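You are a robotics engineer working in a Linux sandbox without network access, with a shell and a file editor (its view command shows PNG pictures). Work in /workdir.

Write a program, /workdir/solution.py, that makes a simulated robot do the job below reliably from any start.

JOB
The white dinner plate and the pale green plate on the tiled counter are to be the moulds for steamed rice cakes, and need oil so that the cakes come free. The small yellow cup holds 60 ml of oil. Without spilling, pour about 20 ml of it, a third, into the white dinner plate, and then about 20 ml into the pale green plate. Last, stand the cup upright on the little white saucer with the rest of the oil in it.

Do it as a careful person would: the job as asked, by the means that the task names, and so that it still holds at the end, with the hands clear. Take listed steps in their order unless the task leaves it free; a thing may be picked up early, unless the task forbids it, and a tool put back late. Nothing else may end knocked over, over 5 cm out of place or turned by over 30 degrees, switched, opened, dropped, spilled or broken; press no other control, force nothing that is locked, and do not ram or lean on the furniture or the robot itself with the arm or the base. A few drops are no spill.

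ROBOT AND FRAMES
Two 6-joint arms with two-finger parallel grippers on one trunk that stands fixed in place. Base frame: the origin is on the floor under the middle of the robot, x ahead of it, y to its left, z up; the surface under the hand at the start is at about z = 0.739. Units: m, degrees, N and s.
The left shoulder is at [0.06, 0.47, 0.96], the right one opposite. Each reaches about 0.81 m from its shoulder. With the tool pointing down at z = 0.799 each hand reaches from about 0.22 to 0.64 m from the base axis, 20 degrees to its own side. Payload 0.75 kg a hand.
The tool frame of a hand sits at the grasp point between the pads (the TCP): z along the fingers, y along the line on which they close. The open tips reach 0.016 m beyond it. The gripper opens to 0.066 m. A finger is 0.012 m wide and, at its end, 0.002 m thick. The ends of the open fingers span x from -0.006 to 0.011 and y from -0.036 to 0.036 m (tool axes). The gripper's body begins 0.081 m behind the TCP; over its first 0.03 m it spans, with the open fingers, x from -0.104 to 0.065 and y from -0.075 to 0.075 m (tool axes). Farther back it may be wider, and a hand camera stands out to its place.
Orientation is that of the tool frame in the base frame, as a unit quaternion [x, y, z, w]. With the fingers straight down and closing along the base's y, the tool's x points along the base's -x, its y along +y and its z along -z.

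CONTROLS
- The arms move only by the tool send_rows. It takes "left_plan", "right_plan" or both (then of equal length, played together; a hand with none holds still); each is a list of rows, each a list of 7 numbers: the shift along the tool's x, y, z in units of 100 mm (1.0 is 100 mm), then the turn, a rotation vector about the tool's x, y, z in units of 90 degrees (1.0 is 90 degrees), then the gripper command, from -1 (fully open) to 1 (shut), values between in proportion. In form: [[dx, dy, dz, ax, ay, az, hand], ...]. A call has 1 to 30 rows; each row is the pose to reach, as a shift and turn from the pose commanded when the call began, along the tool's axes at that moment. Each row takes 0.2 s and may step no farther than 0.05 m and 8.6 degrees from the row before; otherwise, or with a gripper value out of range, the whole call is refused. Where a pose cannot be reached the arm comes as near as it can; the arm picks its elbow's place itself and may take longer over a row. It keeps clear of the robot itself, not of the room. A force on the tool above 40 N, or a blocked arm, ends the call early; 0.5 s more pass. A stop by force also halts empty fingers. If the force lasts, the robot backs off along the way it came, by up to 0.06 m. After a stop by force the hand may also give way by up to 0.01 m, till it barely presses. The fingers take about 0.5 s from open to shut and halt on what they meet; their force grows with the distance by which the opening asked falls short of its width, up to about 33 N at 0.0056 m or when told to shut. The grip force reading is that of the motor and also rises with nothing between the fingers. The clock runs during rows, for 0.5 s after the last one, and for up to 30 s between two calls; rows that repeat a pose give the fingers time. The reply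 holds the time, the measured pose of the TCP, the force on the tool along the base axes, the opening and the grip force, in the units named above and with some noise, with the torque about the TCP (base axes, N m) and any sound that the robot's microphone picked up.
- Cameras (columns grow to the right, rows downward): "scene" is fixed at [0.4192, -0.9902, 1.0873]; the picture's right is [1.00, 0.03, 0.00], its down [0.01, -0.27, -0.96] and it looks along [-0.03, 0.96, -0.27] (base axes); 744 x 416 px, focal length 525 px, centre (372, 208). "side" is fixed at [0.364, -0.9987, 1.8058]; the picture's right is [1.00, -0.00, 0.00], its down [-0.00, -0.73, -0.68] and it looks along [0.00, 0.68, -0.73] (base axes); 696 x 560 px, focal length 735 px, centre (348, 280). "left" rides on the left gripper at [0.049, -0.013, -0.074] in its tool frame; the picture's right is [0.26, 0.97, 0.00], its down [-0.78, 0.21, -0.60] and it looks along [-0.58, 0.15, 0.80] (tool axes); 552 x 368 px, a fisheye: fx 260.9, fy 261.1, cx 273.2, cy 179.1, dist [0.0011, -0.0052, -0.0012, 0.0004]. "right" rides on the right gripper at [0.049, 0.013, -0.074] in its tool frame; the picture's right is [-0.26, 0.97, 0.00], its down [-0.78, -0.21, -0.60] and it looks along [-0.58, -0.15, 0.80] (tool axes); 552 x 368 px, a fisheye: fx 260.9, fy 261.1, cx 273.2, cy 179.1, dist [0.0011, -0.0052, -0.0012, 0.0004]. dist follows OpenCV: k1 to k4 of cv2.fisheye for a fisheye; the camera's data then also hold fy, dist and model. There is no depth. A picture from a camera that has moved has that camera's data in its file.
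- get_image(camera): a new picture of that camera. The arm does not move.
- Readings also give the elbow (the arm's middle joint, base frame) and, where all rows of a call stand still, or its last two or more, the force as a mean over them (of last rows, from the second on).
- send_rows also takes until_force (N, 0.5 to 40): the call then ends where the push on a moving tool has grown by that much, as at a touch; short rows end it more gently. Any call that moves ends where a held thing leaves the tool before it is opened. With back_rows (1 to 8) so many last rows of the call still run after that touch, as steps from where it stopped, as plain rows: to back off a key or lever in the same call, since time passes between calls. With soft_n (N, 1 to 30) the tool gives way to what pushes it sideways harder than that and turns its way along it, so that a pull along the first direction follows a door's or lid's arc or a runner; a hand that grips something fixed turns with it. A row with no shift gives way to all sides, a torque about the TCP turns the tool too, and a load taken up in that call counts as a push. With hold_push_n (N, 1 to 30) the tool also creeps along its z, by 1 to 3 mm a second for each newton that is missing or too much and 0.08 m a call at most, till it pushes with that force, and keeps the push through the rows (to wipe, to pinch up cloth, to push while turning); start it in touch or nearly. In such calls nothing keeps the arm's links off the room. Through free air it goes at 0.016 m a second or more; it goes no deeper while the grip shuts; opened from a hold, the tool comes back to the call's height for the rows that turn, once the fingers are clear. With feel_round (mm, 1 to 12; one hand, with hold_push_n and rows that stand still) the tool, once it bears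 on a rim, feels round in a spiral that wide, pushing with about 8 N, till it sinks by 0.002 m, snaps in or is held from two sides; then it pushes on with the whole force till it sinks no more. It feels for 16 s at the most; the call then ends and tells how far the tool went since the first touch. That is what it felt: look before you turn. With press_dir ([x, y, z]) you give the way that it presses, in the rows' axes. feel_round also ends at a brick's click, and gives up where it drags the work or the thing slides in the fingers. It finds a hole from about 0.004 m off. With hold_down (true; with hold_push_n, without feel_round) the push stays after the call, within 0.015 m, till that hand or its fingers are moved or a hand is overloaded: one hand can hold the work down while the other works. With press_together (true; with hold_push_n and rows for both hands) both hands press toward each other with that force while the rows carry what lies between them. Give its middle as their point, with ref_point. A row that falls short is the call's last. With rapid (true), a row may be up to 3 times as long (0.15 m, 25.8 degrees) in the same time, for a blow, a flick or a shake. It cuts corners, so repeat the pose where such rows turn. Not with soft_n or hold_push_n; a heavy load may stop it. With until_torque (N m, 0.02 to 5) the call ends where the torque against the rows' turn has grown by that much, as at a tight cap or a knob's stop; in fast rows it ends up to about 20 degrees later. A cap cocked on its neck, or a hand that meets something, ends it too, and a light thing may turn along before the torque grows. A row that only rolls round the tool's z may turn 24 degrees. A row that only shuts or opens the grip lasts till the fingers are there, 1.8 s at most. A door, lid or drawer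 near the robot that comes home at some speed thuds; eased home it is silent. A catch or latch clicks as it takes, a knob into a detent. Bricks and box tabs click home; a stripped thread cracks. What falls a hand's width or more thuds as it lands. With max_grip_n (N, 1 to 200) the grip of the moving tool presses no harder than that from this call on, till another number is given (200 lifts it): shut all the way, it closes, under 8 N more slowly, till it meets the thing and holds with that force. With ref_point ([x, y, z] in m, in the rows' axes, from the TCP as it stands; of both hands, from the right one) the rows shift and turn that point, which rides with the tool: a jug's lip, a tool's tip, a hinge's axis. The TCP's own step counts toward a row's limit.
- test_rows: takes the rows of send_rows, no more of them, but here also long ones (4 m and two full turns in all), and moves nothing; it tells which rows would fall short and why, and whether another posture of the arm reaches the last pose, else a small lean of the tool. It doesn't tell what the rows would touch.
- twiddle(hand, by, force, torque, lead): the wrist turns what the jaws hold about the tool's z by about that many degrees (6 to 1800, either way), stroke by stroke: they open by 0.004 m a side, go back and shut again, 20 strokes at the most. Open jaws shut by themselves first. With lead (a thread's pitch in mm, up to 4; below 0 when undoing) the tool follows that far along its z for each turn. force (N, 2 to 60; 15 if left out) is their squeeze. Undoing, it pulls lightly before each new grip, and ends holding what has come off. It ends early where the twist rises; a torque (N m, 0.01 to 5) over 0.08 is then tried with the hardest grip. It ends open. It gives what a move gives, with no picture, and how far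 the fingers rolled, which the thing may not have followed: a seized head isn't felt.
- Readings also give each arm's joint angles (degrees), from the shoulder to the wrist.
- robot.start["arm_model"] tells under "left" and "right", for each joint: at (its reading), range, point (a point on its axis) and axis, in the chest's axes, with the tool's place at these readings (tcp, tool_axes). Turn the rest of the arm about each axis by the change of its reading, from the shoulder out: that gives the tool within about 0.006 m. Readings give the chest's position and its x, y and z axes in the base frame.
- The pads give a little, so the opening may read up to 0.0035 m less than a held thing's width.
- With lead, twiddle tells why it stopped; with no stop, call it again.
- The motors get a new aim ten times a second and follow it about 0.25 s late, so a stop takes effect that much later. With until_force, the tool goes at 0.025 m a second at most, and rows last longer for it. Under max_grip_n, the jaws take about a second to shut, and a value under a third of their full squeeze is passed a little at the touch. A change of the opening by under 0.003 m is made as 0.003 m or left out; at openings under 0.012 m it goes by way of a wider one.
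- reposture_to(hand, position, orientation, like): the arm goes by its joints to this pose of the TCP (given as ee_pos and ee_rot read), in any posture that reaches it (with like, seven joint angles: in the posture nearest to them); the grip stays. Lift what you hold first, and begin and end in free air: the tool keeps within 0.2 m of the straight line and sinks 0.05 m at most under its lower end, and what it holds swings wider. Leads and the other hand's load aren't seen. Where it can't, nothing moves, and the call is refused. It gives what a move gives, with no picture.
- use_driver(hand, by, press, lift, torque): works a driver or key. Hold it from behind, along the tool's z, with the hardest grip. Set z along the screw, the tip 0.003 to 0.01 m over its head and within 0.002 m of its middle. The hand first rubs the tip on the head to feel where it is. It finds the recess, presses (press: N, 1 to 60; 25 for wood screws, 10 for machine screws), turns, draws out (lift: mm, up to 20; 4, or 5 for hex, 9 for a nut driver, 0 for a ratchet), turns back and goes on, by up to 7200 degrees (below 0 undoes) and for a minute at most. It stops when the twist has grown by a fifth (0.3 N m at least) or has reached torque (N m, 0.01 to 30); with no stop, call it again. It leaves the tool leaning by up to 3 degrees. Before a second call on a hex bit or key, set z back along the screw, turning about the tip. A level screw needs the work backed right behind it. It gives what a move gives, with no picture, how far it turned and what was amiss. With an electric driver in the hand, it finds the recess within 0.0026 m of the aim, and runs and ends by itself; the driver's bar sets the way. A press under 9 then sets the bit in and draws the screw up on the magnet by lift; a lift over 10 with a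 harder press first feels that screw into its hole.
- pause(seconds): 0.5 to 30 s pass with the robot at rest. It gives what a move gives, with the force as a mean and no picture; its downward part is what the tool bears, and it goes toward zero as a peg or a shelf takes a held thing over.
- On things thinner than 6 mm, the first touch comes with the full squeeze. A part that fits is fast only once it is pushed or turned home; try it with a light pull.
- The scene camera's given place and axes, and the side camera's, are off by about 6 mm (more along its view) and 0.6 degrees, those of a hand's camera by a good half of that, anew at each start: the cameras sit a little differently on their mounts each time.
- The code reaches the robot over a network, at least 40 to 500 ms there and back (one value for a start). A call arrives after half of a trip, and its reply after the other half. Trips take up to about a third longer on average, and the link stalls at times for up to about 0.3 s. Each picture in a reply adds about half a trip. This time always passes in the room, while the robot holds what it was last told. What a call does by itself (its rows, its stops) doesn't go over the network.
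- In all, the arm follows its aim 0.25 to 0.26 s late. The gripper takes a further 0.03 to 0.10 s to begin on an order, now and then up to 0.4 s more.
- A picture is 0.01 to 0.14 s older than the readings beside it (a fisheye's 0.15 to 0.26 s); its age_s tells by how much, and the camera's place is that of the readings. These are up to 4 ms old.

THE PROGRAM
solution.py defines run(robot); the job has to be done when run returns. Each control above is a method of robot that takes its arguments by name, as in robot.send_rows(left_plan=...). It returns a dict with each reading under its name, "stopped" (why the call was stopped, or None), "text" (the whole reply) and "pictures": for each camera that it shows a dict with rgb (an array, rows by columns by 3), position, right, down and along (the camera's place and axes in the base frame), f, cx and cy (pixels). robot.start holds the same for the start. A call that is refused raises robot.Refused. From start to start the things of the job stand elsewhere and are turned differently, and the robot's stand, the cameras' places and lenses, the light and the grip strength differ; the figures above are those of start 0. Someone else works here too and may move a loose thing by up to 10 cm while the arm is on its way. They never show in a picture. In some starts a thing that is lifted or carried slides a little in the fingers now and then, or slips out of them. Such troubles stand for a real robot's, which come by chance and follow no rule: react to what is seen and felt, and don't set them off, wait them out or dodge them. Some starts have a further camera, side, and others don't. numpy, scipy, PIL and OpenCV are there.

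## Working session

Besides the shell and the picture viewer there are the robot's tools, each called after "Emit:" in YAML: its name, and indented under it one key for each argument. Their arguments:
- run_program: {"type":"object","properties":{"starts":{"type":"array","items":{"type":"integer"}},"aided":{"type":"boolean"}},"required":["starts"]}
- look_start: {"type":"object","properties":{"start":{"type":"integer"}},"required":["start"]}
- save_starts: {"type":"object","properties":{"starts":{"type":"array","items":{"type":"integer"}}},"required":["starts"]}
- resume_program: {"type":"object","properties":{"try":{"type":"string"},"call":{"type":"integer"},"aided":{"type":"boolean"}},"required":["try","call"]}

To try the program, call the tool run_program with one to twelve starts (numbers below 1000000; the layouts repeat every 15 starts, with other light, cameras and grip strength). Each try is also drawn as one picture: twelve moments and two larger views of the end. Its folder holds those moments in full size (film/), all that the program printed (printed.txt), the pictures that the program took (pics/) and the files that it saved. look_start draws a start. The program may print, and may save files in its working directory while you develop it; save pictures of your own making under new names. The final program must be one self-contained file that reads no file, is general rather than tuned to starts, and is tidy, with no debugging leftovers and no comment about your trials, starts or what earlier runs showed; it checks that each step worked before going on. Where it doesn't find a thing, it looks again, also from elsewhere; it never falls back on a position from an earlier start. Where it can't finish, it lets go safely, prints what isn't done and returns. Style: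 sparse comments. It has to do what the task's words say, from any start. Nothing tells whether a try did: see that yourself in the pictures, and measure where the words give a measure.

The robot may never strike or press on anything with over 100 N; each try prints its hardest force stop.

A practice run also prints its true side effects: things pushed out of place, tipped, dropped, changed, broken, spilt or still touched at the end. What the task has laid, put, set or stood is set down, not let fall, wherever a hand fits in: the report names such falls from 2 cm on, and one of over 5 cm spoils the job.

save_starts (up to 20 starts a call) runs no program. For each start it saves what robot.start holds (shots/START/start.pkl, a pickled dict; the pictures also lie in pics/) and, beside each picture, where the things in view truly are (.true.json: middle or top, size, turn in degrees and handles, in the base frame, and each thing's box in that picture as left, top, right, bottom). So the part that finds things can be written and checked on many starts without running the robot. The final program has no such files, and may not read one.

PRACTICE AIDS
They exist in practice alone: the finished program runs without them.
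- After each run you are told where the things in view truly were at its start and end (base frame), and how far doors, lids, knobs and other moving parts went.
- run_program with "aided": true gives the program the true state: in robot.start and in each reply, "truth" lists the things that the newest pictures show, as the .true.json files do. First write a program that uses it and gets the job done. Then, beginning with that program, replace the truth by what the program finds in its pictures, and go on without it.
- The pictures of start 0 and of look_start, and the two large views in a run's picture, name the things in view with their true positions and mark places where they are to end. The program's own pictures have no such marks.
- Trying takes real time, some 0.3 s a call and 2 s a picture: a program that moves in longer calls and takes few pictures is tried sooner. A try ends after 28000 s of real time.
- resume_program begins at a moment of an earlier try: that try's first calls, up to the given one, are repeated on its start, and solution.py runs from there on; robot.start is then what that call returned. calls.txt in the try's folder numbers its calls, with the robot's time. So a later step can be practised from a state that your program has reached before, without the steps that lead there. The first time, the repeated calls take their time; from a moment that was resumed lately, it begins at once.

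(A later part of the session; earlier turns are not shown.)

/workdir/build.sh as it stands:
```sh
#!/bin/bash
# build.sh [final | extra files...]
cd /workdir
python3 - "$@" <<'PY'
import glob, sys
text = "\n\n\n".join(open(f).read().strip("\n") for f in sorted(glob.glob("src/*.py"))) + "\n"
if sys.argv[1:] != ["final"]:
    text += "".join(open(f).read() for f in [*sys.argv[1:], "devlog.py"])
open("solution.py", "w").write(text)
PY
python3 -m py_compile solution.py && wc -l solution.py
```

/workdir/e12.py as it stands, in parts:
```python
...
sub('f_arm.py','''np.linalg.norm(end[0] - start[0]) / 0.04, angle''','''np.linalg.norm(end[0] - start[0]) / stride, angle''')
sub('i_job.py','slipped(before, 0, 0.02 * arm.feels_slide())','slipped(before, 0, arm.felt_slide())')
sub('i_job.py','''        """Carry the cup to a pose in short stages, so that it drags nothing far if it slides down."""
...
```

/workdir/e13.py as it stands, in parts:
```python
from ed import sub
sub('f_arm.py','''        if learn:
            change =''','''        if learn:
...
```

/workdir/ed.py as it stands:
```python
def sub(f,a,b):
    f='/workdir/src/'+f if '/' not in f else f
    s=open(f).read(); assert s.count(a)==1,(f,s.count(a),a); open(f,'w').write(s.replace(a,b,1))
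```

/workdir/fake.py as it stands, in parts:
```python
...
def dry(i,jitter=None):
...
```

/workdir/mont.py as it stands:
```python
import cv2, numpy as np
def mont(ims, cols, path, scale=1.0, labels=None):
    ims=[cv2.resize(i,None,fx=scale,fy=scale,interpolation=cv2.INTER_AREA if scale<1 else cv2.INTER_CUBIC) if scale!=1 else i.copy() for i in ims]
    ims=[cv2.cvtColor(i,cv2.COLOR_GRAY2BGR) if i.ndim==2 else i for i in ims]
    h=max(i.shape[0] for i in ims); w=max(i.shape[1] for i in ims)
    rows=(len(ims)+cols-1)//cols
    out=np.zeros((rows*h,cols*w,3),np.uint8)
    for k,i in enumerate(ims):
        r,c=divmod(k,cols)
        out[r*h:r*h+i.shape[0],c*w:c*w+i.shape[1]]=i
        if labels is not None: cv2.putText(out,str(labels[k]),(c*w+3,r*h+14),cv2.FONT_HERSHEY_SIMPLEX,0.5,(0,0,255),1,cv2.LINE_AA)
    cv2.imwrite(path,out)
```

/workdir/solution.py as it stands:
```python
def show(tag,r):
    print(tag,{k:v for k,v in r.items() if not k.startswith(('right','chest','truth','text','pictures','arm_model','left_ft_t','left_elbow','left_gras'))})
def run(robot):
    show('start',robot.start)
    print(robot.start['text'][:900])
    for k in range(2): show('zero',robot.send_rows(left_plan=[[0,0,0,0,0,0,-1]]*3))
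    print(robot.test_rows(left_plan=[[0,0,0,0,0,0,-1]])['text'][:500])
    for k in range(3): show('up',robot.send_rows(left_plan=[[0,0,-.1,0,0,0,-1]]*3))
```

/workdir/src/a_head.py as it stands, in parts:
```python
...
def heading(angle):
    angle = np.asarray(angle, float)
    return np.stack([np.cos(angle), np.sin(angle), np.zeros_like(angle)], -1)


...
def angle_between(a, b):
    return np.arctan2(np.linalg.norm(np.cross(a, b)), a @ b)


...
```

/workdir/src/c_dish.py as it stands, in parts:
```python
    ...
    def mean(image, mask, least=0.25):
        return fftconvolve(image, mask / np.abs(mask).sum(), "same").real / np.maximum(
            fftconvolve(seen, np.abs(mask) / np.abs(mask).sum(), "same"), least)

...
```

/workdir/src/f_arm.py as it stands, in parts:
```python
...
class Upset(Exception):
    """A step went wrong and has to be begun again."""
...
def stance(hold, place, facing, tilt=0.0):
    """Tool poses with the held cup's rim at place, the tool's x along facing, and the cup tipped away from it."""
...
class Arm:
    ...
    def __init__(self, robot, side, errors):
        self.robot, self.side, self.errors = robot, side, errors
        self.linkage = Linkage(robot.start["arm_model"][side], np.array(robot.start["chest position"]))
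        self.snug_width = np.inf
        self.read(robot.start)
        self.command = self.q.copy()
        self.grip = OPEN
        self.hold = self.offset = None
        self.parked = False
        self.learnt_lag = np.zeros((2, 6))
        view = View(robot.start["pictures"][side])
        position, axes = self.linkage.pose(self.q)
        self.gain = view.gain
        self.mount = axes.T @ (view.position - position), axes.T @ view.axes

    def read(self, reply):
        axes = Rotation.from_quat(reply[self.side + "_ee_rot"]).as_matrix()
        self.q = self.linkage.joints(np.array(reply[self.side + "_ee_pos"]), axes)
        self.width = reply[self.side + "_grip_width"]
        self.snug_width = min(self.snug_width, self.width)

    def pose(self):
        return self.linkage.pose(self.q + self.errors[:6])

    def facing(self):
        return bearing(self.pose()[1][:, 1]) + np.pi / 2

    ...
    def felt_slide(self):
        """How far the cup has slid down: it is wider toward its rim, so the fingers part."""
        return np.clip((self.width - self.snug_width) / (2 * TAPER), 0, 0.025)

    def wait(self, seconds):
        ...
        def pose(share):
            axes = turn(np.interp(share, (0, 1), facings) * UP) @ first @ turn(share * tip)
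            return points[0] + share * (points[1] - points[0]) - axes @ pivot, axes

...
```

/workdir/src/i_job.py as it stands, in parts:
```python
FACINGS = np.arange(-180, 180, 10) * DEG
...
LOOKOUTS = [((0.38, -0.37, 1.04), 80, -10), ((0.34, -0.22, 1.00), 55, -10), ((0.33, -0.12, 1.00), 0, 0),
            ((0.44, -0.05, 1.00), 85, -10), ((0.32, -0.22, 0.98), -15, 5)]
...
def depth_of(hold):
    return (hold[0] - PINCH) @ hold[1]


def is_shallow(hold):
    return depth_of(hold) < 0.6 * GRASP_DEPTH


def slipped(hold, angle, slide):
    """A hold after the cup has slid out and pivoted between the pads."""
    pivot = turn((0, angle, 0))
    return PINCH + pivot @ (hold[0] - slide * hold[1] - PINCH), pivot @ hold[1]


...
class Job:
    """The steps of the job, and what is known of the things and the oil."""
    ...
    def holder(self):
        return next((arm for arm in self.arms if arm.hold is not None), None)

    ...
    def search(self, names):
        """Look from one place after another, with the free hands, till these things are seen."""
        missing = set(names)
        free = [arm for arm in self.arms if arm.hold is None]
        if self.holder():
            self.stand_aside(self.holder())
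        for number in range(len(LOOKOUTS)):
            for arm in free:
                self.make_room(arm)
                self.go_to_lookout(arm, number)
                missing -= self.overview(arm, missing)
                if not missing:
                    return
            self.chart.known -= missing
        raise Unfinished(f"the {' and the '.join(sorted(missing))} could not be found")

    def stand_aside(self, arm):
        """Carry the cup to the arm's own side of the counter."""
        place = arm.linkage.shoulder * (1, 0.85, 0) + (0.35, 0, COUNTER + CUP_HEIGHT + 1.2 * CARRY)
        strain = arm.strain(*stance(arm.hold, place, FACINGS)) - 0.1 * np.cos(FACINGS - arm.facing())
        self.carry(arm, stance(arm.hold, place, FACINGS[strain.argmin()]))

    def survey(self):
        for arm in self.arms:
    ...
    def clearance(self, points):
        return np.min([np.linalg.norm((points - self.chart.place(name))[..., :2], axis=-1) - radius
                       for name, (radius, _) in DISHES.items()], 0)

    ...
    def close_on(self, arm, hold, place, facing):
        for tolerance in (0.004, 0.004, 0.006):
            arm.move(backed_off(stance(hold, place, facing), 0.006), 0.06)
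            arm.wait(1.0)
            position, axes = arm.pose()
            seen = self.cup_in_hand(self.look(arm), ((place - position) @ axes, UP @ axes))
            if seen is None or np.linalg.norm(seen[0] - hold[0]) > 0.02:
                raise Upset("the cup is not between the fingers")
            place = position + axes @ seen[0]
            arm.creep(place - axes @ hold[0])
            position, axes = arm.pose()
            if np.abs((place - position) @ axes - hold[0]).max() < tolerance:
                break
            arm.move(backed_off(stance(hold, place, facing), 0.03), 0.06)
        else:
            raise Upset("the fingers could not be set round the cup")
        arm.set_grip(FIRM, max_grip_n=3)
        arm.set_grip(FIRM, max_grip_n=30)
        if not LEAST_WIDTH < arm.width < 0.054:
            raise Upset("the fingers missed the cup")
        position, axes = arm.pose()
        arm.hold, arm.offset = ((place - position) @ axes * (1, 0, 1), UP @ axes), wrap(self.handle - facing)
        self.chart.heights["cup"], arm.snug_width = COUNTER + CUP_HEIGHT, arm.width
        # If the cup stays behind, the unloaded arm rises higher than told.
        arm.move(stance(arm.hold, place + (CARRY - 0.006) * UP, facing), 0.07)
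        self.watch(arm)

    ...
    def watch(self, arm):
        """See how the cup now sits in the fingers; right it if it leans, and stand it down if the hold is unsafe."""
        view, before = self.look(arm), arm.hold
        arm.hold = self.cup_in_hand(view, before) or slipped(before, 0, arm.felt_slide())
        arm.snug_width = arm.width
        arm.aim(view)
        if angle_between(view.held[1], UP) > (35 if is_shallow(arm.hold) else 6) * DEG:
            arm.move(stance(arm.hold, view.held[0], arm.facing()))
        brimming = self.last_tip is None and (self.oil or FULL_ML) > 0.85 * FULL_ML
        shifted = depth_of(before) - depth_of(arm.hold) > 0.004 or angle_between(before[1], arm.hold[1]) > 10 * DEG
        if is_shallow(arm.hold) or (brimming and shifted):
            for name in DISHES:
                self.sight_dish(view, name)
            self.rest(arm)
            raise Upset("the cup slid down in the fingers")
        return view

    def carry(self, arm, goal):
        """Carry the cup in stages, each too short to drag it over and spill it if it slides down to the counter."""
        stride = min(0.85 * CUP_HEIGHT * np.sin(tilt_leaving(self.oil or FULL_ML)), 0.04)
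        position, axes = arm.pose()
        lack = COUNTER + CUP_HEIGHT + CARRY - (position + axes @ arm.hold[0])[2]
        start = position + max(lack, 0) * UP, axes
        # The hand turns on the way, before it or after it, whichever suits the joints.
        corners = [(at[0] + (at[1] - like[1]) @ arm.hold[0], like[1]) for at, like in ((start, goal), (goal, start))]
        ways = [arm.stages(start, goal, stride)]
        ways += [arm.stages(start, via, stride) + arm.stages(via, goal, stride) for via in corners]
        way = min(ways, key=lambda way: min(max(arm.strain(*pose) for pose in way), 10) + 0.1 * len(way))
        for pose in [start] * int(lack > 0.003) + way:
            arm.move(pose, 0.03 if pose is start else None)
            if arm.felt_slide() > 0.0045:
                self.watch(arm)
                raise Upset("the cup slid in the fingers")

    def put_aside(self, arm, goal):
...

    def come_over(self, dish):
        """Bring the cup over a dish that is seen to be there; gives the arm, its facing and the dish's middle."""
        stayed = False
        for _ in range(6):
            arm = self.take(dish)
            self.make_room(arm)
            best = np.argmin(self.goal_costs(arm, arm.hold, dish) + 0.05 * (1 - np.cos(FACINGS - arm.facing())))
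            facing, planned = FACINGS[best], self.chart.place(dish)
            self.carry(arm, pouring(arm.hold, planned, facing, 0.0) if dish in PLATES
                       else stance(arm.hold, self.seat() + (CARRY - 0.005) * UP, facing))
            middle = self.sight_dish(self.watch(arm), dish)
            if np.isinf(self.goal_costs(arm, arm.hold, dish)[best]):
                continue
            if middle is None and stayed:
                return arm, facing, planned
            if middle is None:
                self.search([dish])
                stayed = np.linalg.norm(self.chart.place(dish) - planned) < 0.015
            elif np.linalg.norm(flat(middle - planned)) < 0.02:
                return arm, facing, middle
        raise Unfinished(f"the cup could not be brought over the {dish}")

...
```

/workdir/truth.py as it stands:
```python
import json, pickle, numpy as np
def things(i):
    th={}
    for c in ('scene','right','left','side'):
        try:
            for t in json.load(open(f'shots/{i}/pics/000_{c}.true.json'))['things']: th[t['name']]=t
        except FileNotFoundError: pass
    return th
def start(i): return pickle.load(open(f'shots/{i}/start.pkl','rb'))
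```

Emit:
resume_program:
  try: "035_start127"
  call: 260

```text
start 127: the program ran to its end; ended at 425 s after 6 calls; force stops 0; side effects: dipping saucer was pushed out of place; picture: runs/036_start127/film.png
truly, at the start (base frame, m): small cup middle [0.418, -0.025, 0.767], turned 64.0 degrees; dinner plate middle [0.436, -0.226, 0.749], turned 153.0 degrees; cake plate middle [0.435, 0.277, 0.75], turned -160.0 degrees; dipping saucer middle [0.538, 0.0, 0.75], turned -36.0 degrees; plastic colander middle [0.666, 0.27, 0.774], turned -90.0 degrees; bag of garlic middle [0.689, 0.372, 1.16], turned -90.0 degrees; hand towel middle [0.766, 0.185, 1.158], its own corners [[0.751, 0.249, 1.059], [0.764, 0.117, 1.107], [0.775, 0.128, 1.069], [0.785, 0.245, 1.107]], 17% lying open
truly, at the end (base frame, m): small cup middle [0.405, -0.048, 0.767], turned 23.0 degrees; dinner plate middle [0.436, -0.226, 0.749], turned 153.0 degrees; cake plate middle [0.435, 0.277, 0.75], turned -160.0 degrees; dipping saucer middle [0.584, -0.058, 0.75], turned -32.0 degrees; kitchen tap spout middle [0.686, -0.56, 0.976], turned to 0.0 degrees (shut -45.0, open 25.0); plastic colander middle [0.666, 0.27, 0.774], turned -90.0 degrees; round serving tray middle [0.77, -0.477, 0.99], turned -90.0 degrees; kitchen tap lever middle [0.679, -0.527, 0.788], turned to 0.0 degrees (shut 0.0, open 50.0); dish rag middle [0.692, -0.272, 0.763], its own corners [[0.717, -0.183, 0.742], [0.711, -0.319, 0.742], [0.731, -0.332, 0.844], [0.581, -0.2, 0.743]], 43% lying open
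truly, parts that move: kitchen tap spout turns from -45 (shut) to 25 (open) degrees: 0 at the start, 0 to 0 on the way, 0 at the end; kitchen tap lever turns from 0 (shut) to 50 (open) degrees: 0 at the start, 0 to 0 on the way, 0 at the end; infrared hob dial turns from 0 (shut) to 180 (open) degrees: 0 at the start, 0 to 0 on the way, 0 at the end
angles: [52.8, 13.1, 0.0, 102.5, 174.9, -46.8, -166.9]
left_elbow: [0.136, 0.3699, 1.2389]
left hand out of reach, approached as far as the arm can: row 8 (row 8: joint 4 at its end (1 is at the shoulder); short by 0.025 m and 5.0 degrees)
right_ee_pos: [0.3791, -0.3679, 1.0261]
right_ee_rot: [-0.63, 0.77, -0.08, -0.063]
right_ft_force: [-0.4, 0.2, 0.0]
right_ft_torque: [0.04, 0.01, 0.03]
right_grip_width: 0.0655
right_grasp_force: 0.1
right_joint angles: [24.1, -1.5, 0.0, 99.1, -10.8, 87.2, -53.5]
right_elbow: [0.1071, -0.4489, 1.261]
left joints allow a turn about the tool's z of: [0.0, -340.0]
chest position: [-0.0001, -0.0001, 0.96]
chest axes: [[1.0, 0.0, 0.0], [0.0, 1.
zero {'stopped': None, 't': 419.7, 'left_ee_pos': [0.3468, 0.1139, 0.919], 'left_ee_rot': [0.357, 0.921, -0.053, 0.148], 'left_ft_force': [8.7, -12.8, -2.9], 'left_mean force': [9.01, -12.83, -2.88], 'left_grip_width': 0.0661, 'left_joint angles': [52.7, 13.1, 0.0, 102.5, 175.0, -46.8, -166.9], "left joints allow a turn about the tool's z of": [0.0, -340.0]}
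zero {'stopped': None, 't': 420.9, 'left_ee_pos': [0.3468, 0.1143, 0.9189], 'left_ee_rot': [0.357, 0.921, -0.053, 0.148], 'left_ft_force': [8.4, -11.3, -3.1], 'left_mean force': [7.87, -12.03, -3.18], 'left_grip_width': 0.0661, 'left_joint angles': [52.7, 13.1, 0.0, 102.6, 175.0, -46.8, -166.9], "left joints allow a turn about the tool's z of": [0.0, -340.0]}
every row is in reach
up {'stopped': None, 't': 422.1, 'left_ee_pos': [0.3444, 0.1177, 0.9276], 'left_ee_rot': [0.357, 0.921, -0.051, 0.147], 'left_ft_force': [5.7, -9.9, -3.6], 'left_mean force': [5.65, -8.64, -4.58], 'left_grip_width': 0.0661, 'left_joint angles': [52.7, 11.8, 0.0, 102.6, 175.1, -48.3, -167.0], "left joints allow a turn about the tool's z of": [0.0, -340.0]}
up {'stopped': None, 't': 423.3, 'left_ee_pos': [0.3417, 0.121, 0.9363], 'left_ee_rot': [0.357, 0.921, -0.051, 0.145], 'left_ft_force': [2.9, -4.7, -6.0], 'left_mean force': [2.72, -5.21, -6.4], 'left_grip_width': 0.0661, 'left_joint angles': [52.7, 10.5, 0.0, 102.6, 175.2, -49.8, -167.2], "left joints allow a turn about the tool's z of": [0.0, -340.0]}
up {'stopped': None, 't': 424.5, 'left_ee_pos': [0.3392, 0.1247, 0.9442], 'left_ee_rot': [0.357, 0.922, -0.049, 0.143], 'left_ft_force': [1.1, -0.3, -8.5], 'left_mean force': [1.23, -0.67, -8.06], 'left_grip_width': 0.0661, 'left_joint angles': [52.7, 9.3, 0.0, 102.6, 175.2, -51.3, -167.2], "left joints allow a turn about the tool's z of": [0.0, -340.0]}
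```

```bash
cd /workdir && cat t70.py && cp -r src src_old9 && sed -n 1,12p dev.py
```

```text
import sys
from fake import *
from multiprocessing import Pool
old=Arm.move
def move(s,goal,*a,**k):
    old(s,goal,*a,**k)
    if s.hold is not None: s.robot.low.append((s.q[1]/DEG,s.q[2]/DEG,s.q[4]/DEG))
Arm.move=move
def one(a):
    i,seed=a; rng=np.random.default_rng(seed*100+i)
    def jit(s):
        s.low=[]
        if seed: s.handle=rng.uniform(-np.pi,np.pi)
    R,text=dry(i,jit); low=np.array(R.low)
    return i,seed,low.min(0).round(),text.count('grasp('),R.calls,text.split('cpu')[1][5:]
if __name__=='__main__':
    with Pool(6) as p: out=p.map(one,[(i,s) for s in range(4) for i in range(15)])
    print('lifts',np.mean([o[3] for o in out]),'calls',np.mean([o[4] for o in out]))
    for o in out:
        if o[2][0]<13 or o[2][1]<22 or o[2][2]<14 or o[5].strip(): print(o)
import glob,pickle,json,time
for f in sorted(glob.glob('src/[a-z]_*.py')): exec(compile(open(f).read(),f,'exec'))
from truth import things,start
from mont import mont
TN={'dinner plate':'dinner plate','green plate':'cake plate','saucer':'dipping saucer'}
def load(run): return pickle.load(open(glob.glob(f'runs/{run}*/log.pkl')[0],'rb'))
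def bgr(v): return np.clip(v.rgb,0,255).astype(np.uint8)[:,:,::-1].copy()
def dots(im,uv,col,sc=1,off=(0,0)):
    for p in uv:
        p=(np.asarray(p)-off+0.5)*sc-0.5
        if np.all(np.abs(p)<5000): cv2.circle(im,(int(p[0]*16),int(p[1]*16)),10,col,-1,cv2.LINE_AA,4)
np.set_printoptions(precision=3,suppress=True,linewidth=170)
```

```bash
cd /workdir && cat > e14.py <<'E'
from ed import sub
sub('f_arm.py','''        self.snug_width = min(self.snug_width, self.width)
''','')
sub('f_arm.py','''        self.snug_width = np.inf
        self.read(robot.start)
''','''        self.read(robot.start)
        self.snug_width = self.width
''')
sub('f_arm.py','''        return np.clip((self.width - self.snug_width) / (2 * TAPER), 0, 0.025)
''','''        return min(abs(self.width - self.snug_width) / (2 * TAPER), 0.025)
''')
sub('f_arm.py','''How far the cup has slid down: it is wider toward its rim, so the fingers part.''','''How far the cup seems to have slid, going by its width, which changes along it.''')
sub('i_job.py','''def slipped(hold''','''def has_shifted(before, after):
    return depth_of(before) - depth_of(after) > 0.004 or angle_between(before[1], after[1]) > 9 * DEG


def slipped(hold''')
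sub('i_job.py','''        shifted = depth_of(before) - depth_of(arm.hold) > 0.004 or angle_between(before[1], arm.hold[1]) > 10 * DEG
        if is_shallow(arm.hold) or (brimming and shifted):''','''        if is_shallow(arm.hold) or (brimming and has_shifted(before, arm.hold)):''')
sub('i_job.py','''FULL_ML)), 0.04)''','''FULL_ML)), 0.03)''')
sub('i_job.py','''            if arm.felt_slide() > 0.0045:
                self.watch(arm)
                raise Upset("the cup slid in the fingers")
''','''            if arm.felt_slide() > 0.004 or -0.03 < self.clearance(pose[0] + pose[1] @ hold[0]) < 0.03 + stride:
                self.watch(arm)
                if has_shifted(hold, arm.hold):
                    raise Upset("the cup slid in the fingers")
''')
sub('i_job.py','''        position, axes = arm.pose()
        lack = COUNTER + CUP_HEIGHT + CARRY - (position + axes @ arm.hold[0])[2]''','''        (position, axes), hold = arm.pose(), arm.hold
        lack = COUNTER + CUP_HEIGHT + CARRY - (position + axes @ hold[0])[2]''')
sub('i_job.py','''(at[1] - like[1]) @ arm.hold[0], like[1])''','''(at[1] - like[1]) @ hold[0], like[1])''')
sub('i_job.py','''        """Look from one place after another, with the free hands, till these things are seen."""
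        missing = set(names)
        free = [arm for arm in self.arms if arm.hold is None]
        if self.holder():
            self.stand_aside(self.holder())
        for number in range(len(LOOKOUTS)):
            for arm in free:''','''        """Look from one place after another till these things are seen."""
        missing = set(names)
        for number in range(len(LOOKOUTS)):
            for arm in self.arms:''')
sub('i_job.py','''    def stand_aside(self, arm):
        """Carry the cup to the arm's own side of the counter."""
        place = arm.linkage.shoulder * (1, 0.85, 0) + (0.35, 0, COUNTER + CUP_HEIGHT + 1.2 * CARRY)
        strain = arm.strain(*stance(arm.hold, place, FACINGS)) - 0.1 * np.cos(FACINGS - arm.facing())
        self.carry(arm, stance(arm.hold, place, FACINGS[strain.argmin()]))

''','')
sub('i_job.py','''                self.search([dish])
''','''                self.put_aside(arm, dish)
                self.search([dish])
''')
E
python3 e14.py && cat > t84.py <<'E'
"""dry runs with a dish moved when the cup first comes over it"""
import sys
from fake import *
import fake
from multiprocessing import Pool
old=Job.come_over
def come_over(s,dish):
    R=s.robot
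    if dish==R.victim and not R.done: R.armed=True
    return old(s,dish)
Job.come_over=come_over
oldc=Job.carry
def carry(s,arm,goal):
    R=s.robot; b=R.minbend; R.minbend=99; j=R.maxjump; R.maxjump=0
    oldc(s,arm,goal)
    if R.minbend<13 or R.maxjump>15: R.bad.append(f'{sys._getframe(1).f_code.co_name}:{R.minbend:.0f}/{R.maxjump:.0f}')
    R.minbend=min(b,R.minbend); R.maxjump=max(j,R.maxjump)
    if R.armed and sys._getframe(1).f_code.co_name=='come_over':
        R.armed=False; R.done=True
        for _ in range(100):
            p=R.pos[R.victim]+R.rng.uniform(.04,.1)*heading(R.rng.uniform(0,7))
            if R.front+DISHES[R.victim][0]*.6<p[0]<R.front+.36 and all(np.linalg.norm(p-R.pos[n])>DISHES[n][0]+DISHES[R.victim][0] for n in DISHES if n!=R.victim): R.pos[R.victim]=p; break
        if R.blind: s.put_aside(arm,R.victim); s.search([R.victim]); raise Upset('again')
Job.carry=carry
def one(a):
    i,seed=a; rng=np.random.default_rng(seed*100+i)
    def jit(s):
        s.rng=rng; s.victim=list(DISHES)[min(seed%4,2)]; s.done=s.armed=False; s.bad=[]; s.blind=seed%8>=4
        if seed>=8: s.handle=rng.uniform(-np.pi,np.pi)
    R,text=dry(i,jit)
    return i,seed,R.victim[:3],R.pos[R.victim][:2].round(2).tolist(),round(R.minbend),round(R.maxjump),R.bad,text.count('grasp('),text.split('cpu')[1][5:].strip()[:110]
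if __name__=='__main__':
    with Pool(8) as p: out=p.map(one,[(i,s) for s in range(int(sys.argv[1])) for i in range(15)])
    print(len(out),'lifts',np.mean([o[7] for o in out]))
    for o in out:
        if o[4]<13 or o[5]>15 or o[8]: print(*o)
E
nproc; time python3 t70.py | cut -c1-200; time python3 t84.py 16 | cut -c1-200
```

```text
2
lifts 3.216666666666667 calls 126.13333333333334
240 lifts 3.7708333333333335
6 6 sau [0.7, 0.04] 26 14 [] 4 Not done: the cup on the saucer. Reason: the saucer is out of reach.
13 6 sau [0.65, 0.02] 30 13 [] 3 Not done: the cup on the saucer. Reason: the saucer is out of reach.
2 10 sau [0.64, -0.0] 28 14 [] 3 Not done: the cup on the saucer. Reason: the saucer is out of reach.
2 11 sau [0.65, 0.03] 23 13 [] 3 Not done: the cup on the saucer. Reason: the saucer is out of reach.
2 14 sau [0.66, 0.0] 28 14 [] 3 Not done: the cup on the saucer. Reason: the saucer is out of reach.
7 14 sau [0.64, -0.01] 33 14 [] 3 Not done: the cup on the saucer. Reason: the saucer is out of reach.
10 14 sau [0.65, 0.02] 35 13 [] 3 Not done: the cup on the saucer. Reason: the saucer is out of reach.
12 14 sau [0.64, -0.02] 31 13 [] 3 Not done: the cup on the saucer. Reason: the saucer is out of reach.
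8 15 sau [0.65, 0.01] 26 14 [] 3 Not done: the cup on the saucer. Reason: the saucer is out of reach.
real	1m18.191s
user	2m28.584s
sys	0m2.325s

real	6m8.289s
user	11m46.066s
sys	0m12.054s
```

```bash
cd /workdir && ls && ./build.sh final && wc solution.py && diff <(cat final_035.py) solution.py | head -120
```

```text
__pycache__
base.py
build.sh
cam.py
cv.py
dev.py
devlog.py
e1.py
e10.py
e11.py
e12.py
e13.py
e14.py
e2.py
e3.py
e4.py
e5.py
e6.py
e7.py
e8.py
e9.py
ed.py
exp1.py
exp2.py
exp3.py
exp_cycles.py
exp_gauge.py
exp_harm.py
exp_harm2.py
exp_move.py
exp_slide.py
exp_slip.py
fake.py
final_029.py
final_035.py
g44.pkl
g45.pkl
gauge_run.py
hb.pkl
hb.py
mm.py
mont.py
obs.pkl
pics
poses.pkl
rl.py
rows.pkl
runs
sets.py
shots
showlog.py
sim2d.py
solution.py
src
src_old1
src_old2
src_old3
src_old4
src_old5
src_old6
src_old7
src_old8
src_old9
start0
t1.py
t10.py
t11.py
t12.py
t13.py
t14.py
t15.py
t16.py
t17.py
t18.py
t19.py
t2.py
t20.py
t21.py
t22.py
t23.py
t3.py
t30.py
t31.py
t32.py
t33.py
t34.py
t35.py
t36.py
t4.py
t40.py
t41.py
t42.py
t43.py
t44.py
t45.py
t46.py
t5.py
t50.py
t51.py
t6.py
t60.py
t61.py
t62.py
t63.py
t7.py
t70.py
t71.py
t72.py
t73.py
t74.py
t75.py
t76.py
t77.py
t78.py
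t79.py
t8.py
t80.py
t81.py
t82.py
t83.py
t84.py
t9.py
tr.sh
truth.py
v
1431 solution.py
 1431  8812 71227 solution.py
563d562
<         self.snug_width = np.inf
564a564
>         self.snug_width = self.width
579d578
<         self.snug_width = min(self.snug_width, self.width)
646,647c645,646
<         """How far the cup has slid down: it is wider toward its rim, so the fingers part."""
<         return np.clip((self.width - self.snug_width) / (2 * TAPER), 0, 0.025)
---
>         """How far the cup seems to have slid, going by its width, which changes along it."""
>         return min(abs(self.width - self.snug_width) / (2 * TAPER), 0.025)
891a891,894
> def has_shifted(before, after):
>     return depth_of(before) - depth_of(after) > 0.004 or angle_between(before[1], after[1]) > 9 * DEG
> 
> 
1007c1010
<         """Look from one place after another, with the free hands, till these things are seen."""
---
>         """Look from one place after another till these things are seen."""
1009,1011d1011
<         free = [arm for arm in self.arms if arm.hold is None]
<         if self.holder():
<             self.stand_aside(self.holder())
1013c1013
<             for arm in free:
---
>             for arm in self.arms:
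1022,1027d1021
<     def stand_aside(self, arm):
<         """Carry the cup to the arm's own side of the counter."""
<         place = arm.linkage.shoulder * (1, 0.85, 0) + (0.35, 0, COUNTER + CUP_HEIGHT + 1.2 * CARRY)
<         strain = arm.strain(*stance(arm.hold, place, FACINGS)) - 0.1 * np.cos(FACINGS - arm.facing())
<         self.carry(arm, stance(arm.hold, place, FACINGS[strain.argmin()]))
< 
1208,1209c1202
<         shifted = depth_of(before) - depth_of(arm.hold) > 0.004 or angle_between(before[1], arm.hold[1]) > 10 * DEG
<         if is_shallow(arm.hold) or (brimming and shifted):
---
>         if is_shallow(arm.hold) or (brimming and has_shifted(before, arm.hold)):
1218,1220c1211,1213
<         stride = min(0.85 * CUP_HEIGHT * np.sin(tilt_leaving(self.oil or FULL_ML)), 0.04)
<         position, axes = arm.pose()
<         lack = COUNTER + CUP_HEIGHT + CARRY - (position + axes @ arm.hold[0])[2]
---
>         stride = min(0.85 * CUP_HEIGHT * np.sin(tilt_leaving(self.oil or FULL_ML)), 0.03)
>         (position, axes), hold = arm.pose(), arm.hold
>         lack = COUNTER + CUP_HEIGHT + CARRY - (position + axes @ hold[0])[2]
1223c1216
<         corners = [(at[0] + (at[1] - like[1]) @ arm.hold[0], like[1]) for at, like in ((start, goal), (goal, start))]
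---
>         corners = [(at[0] + (at[1] - like[1]) @ hold[0], like[1]) for at, like in ((start, goal), (goal, start))]
1229c1222
<             if arm.felt_slide() > 0.0045:
---
>             if arm.felt_slide() > 0.004 or -0.03 < self.clearance(pose[0] + pose[1] @ hold[0]) < 0.03 + stride:
1231c1224,1225
<                 raise Upset("the cup slid in the fingers")
---
>                 if has_shifted(hold, arm.hold):
>                     raise Upset("the cup slid in the fingers")
1341a1336
>                 self.put_aside(arm, dish)
```

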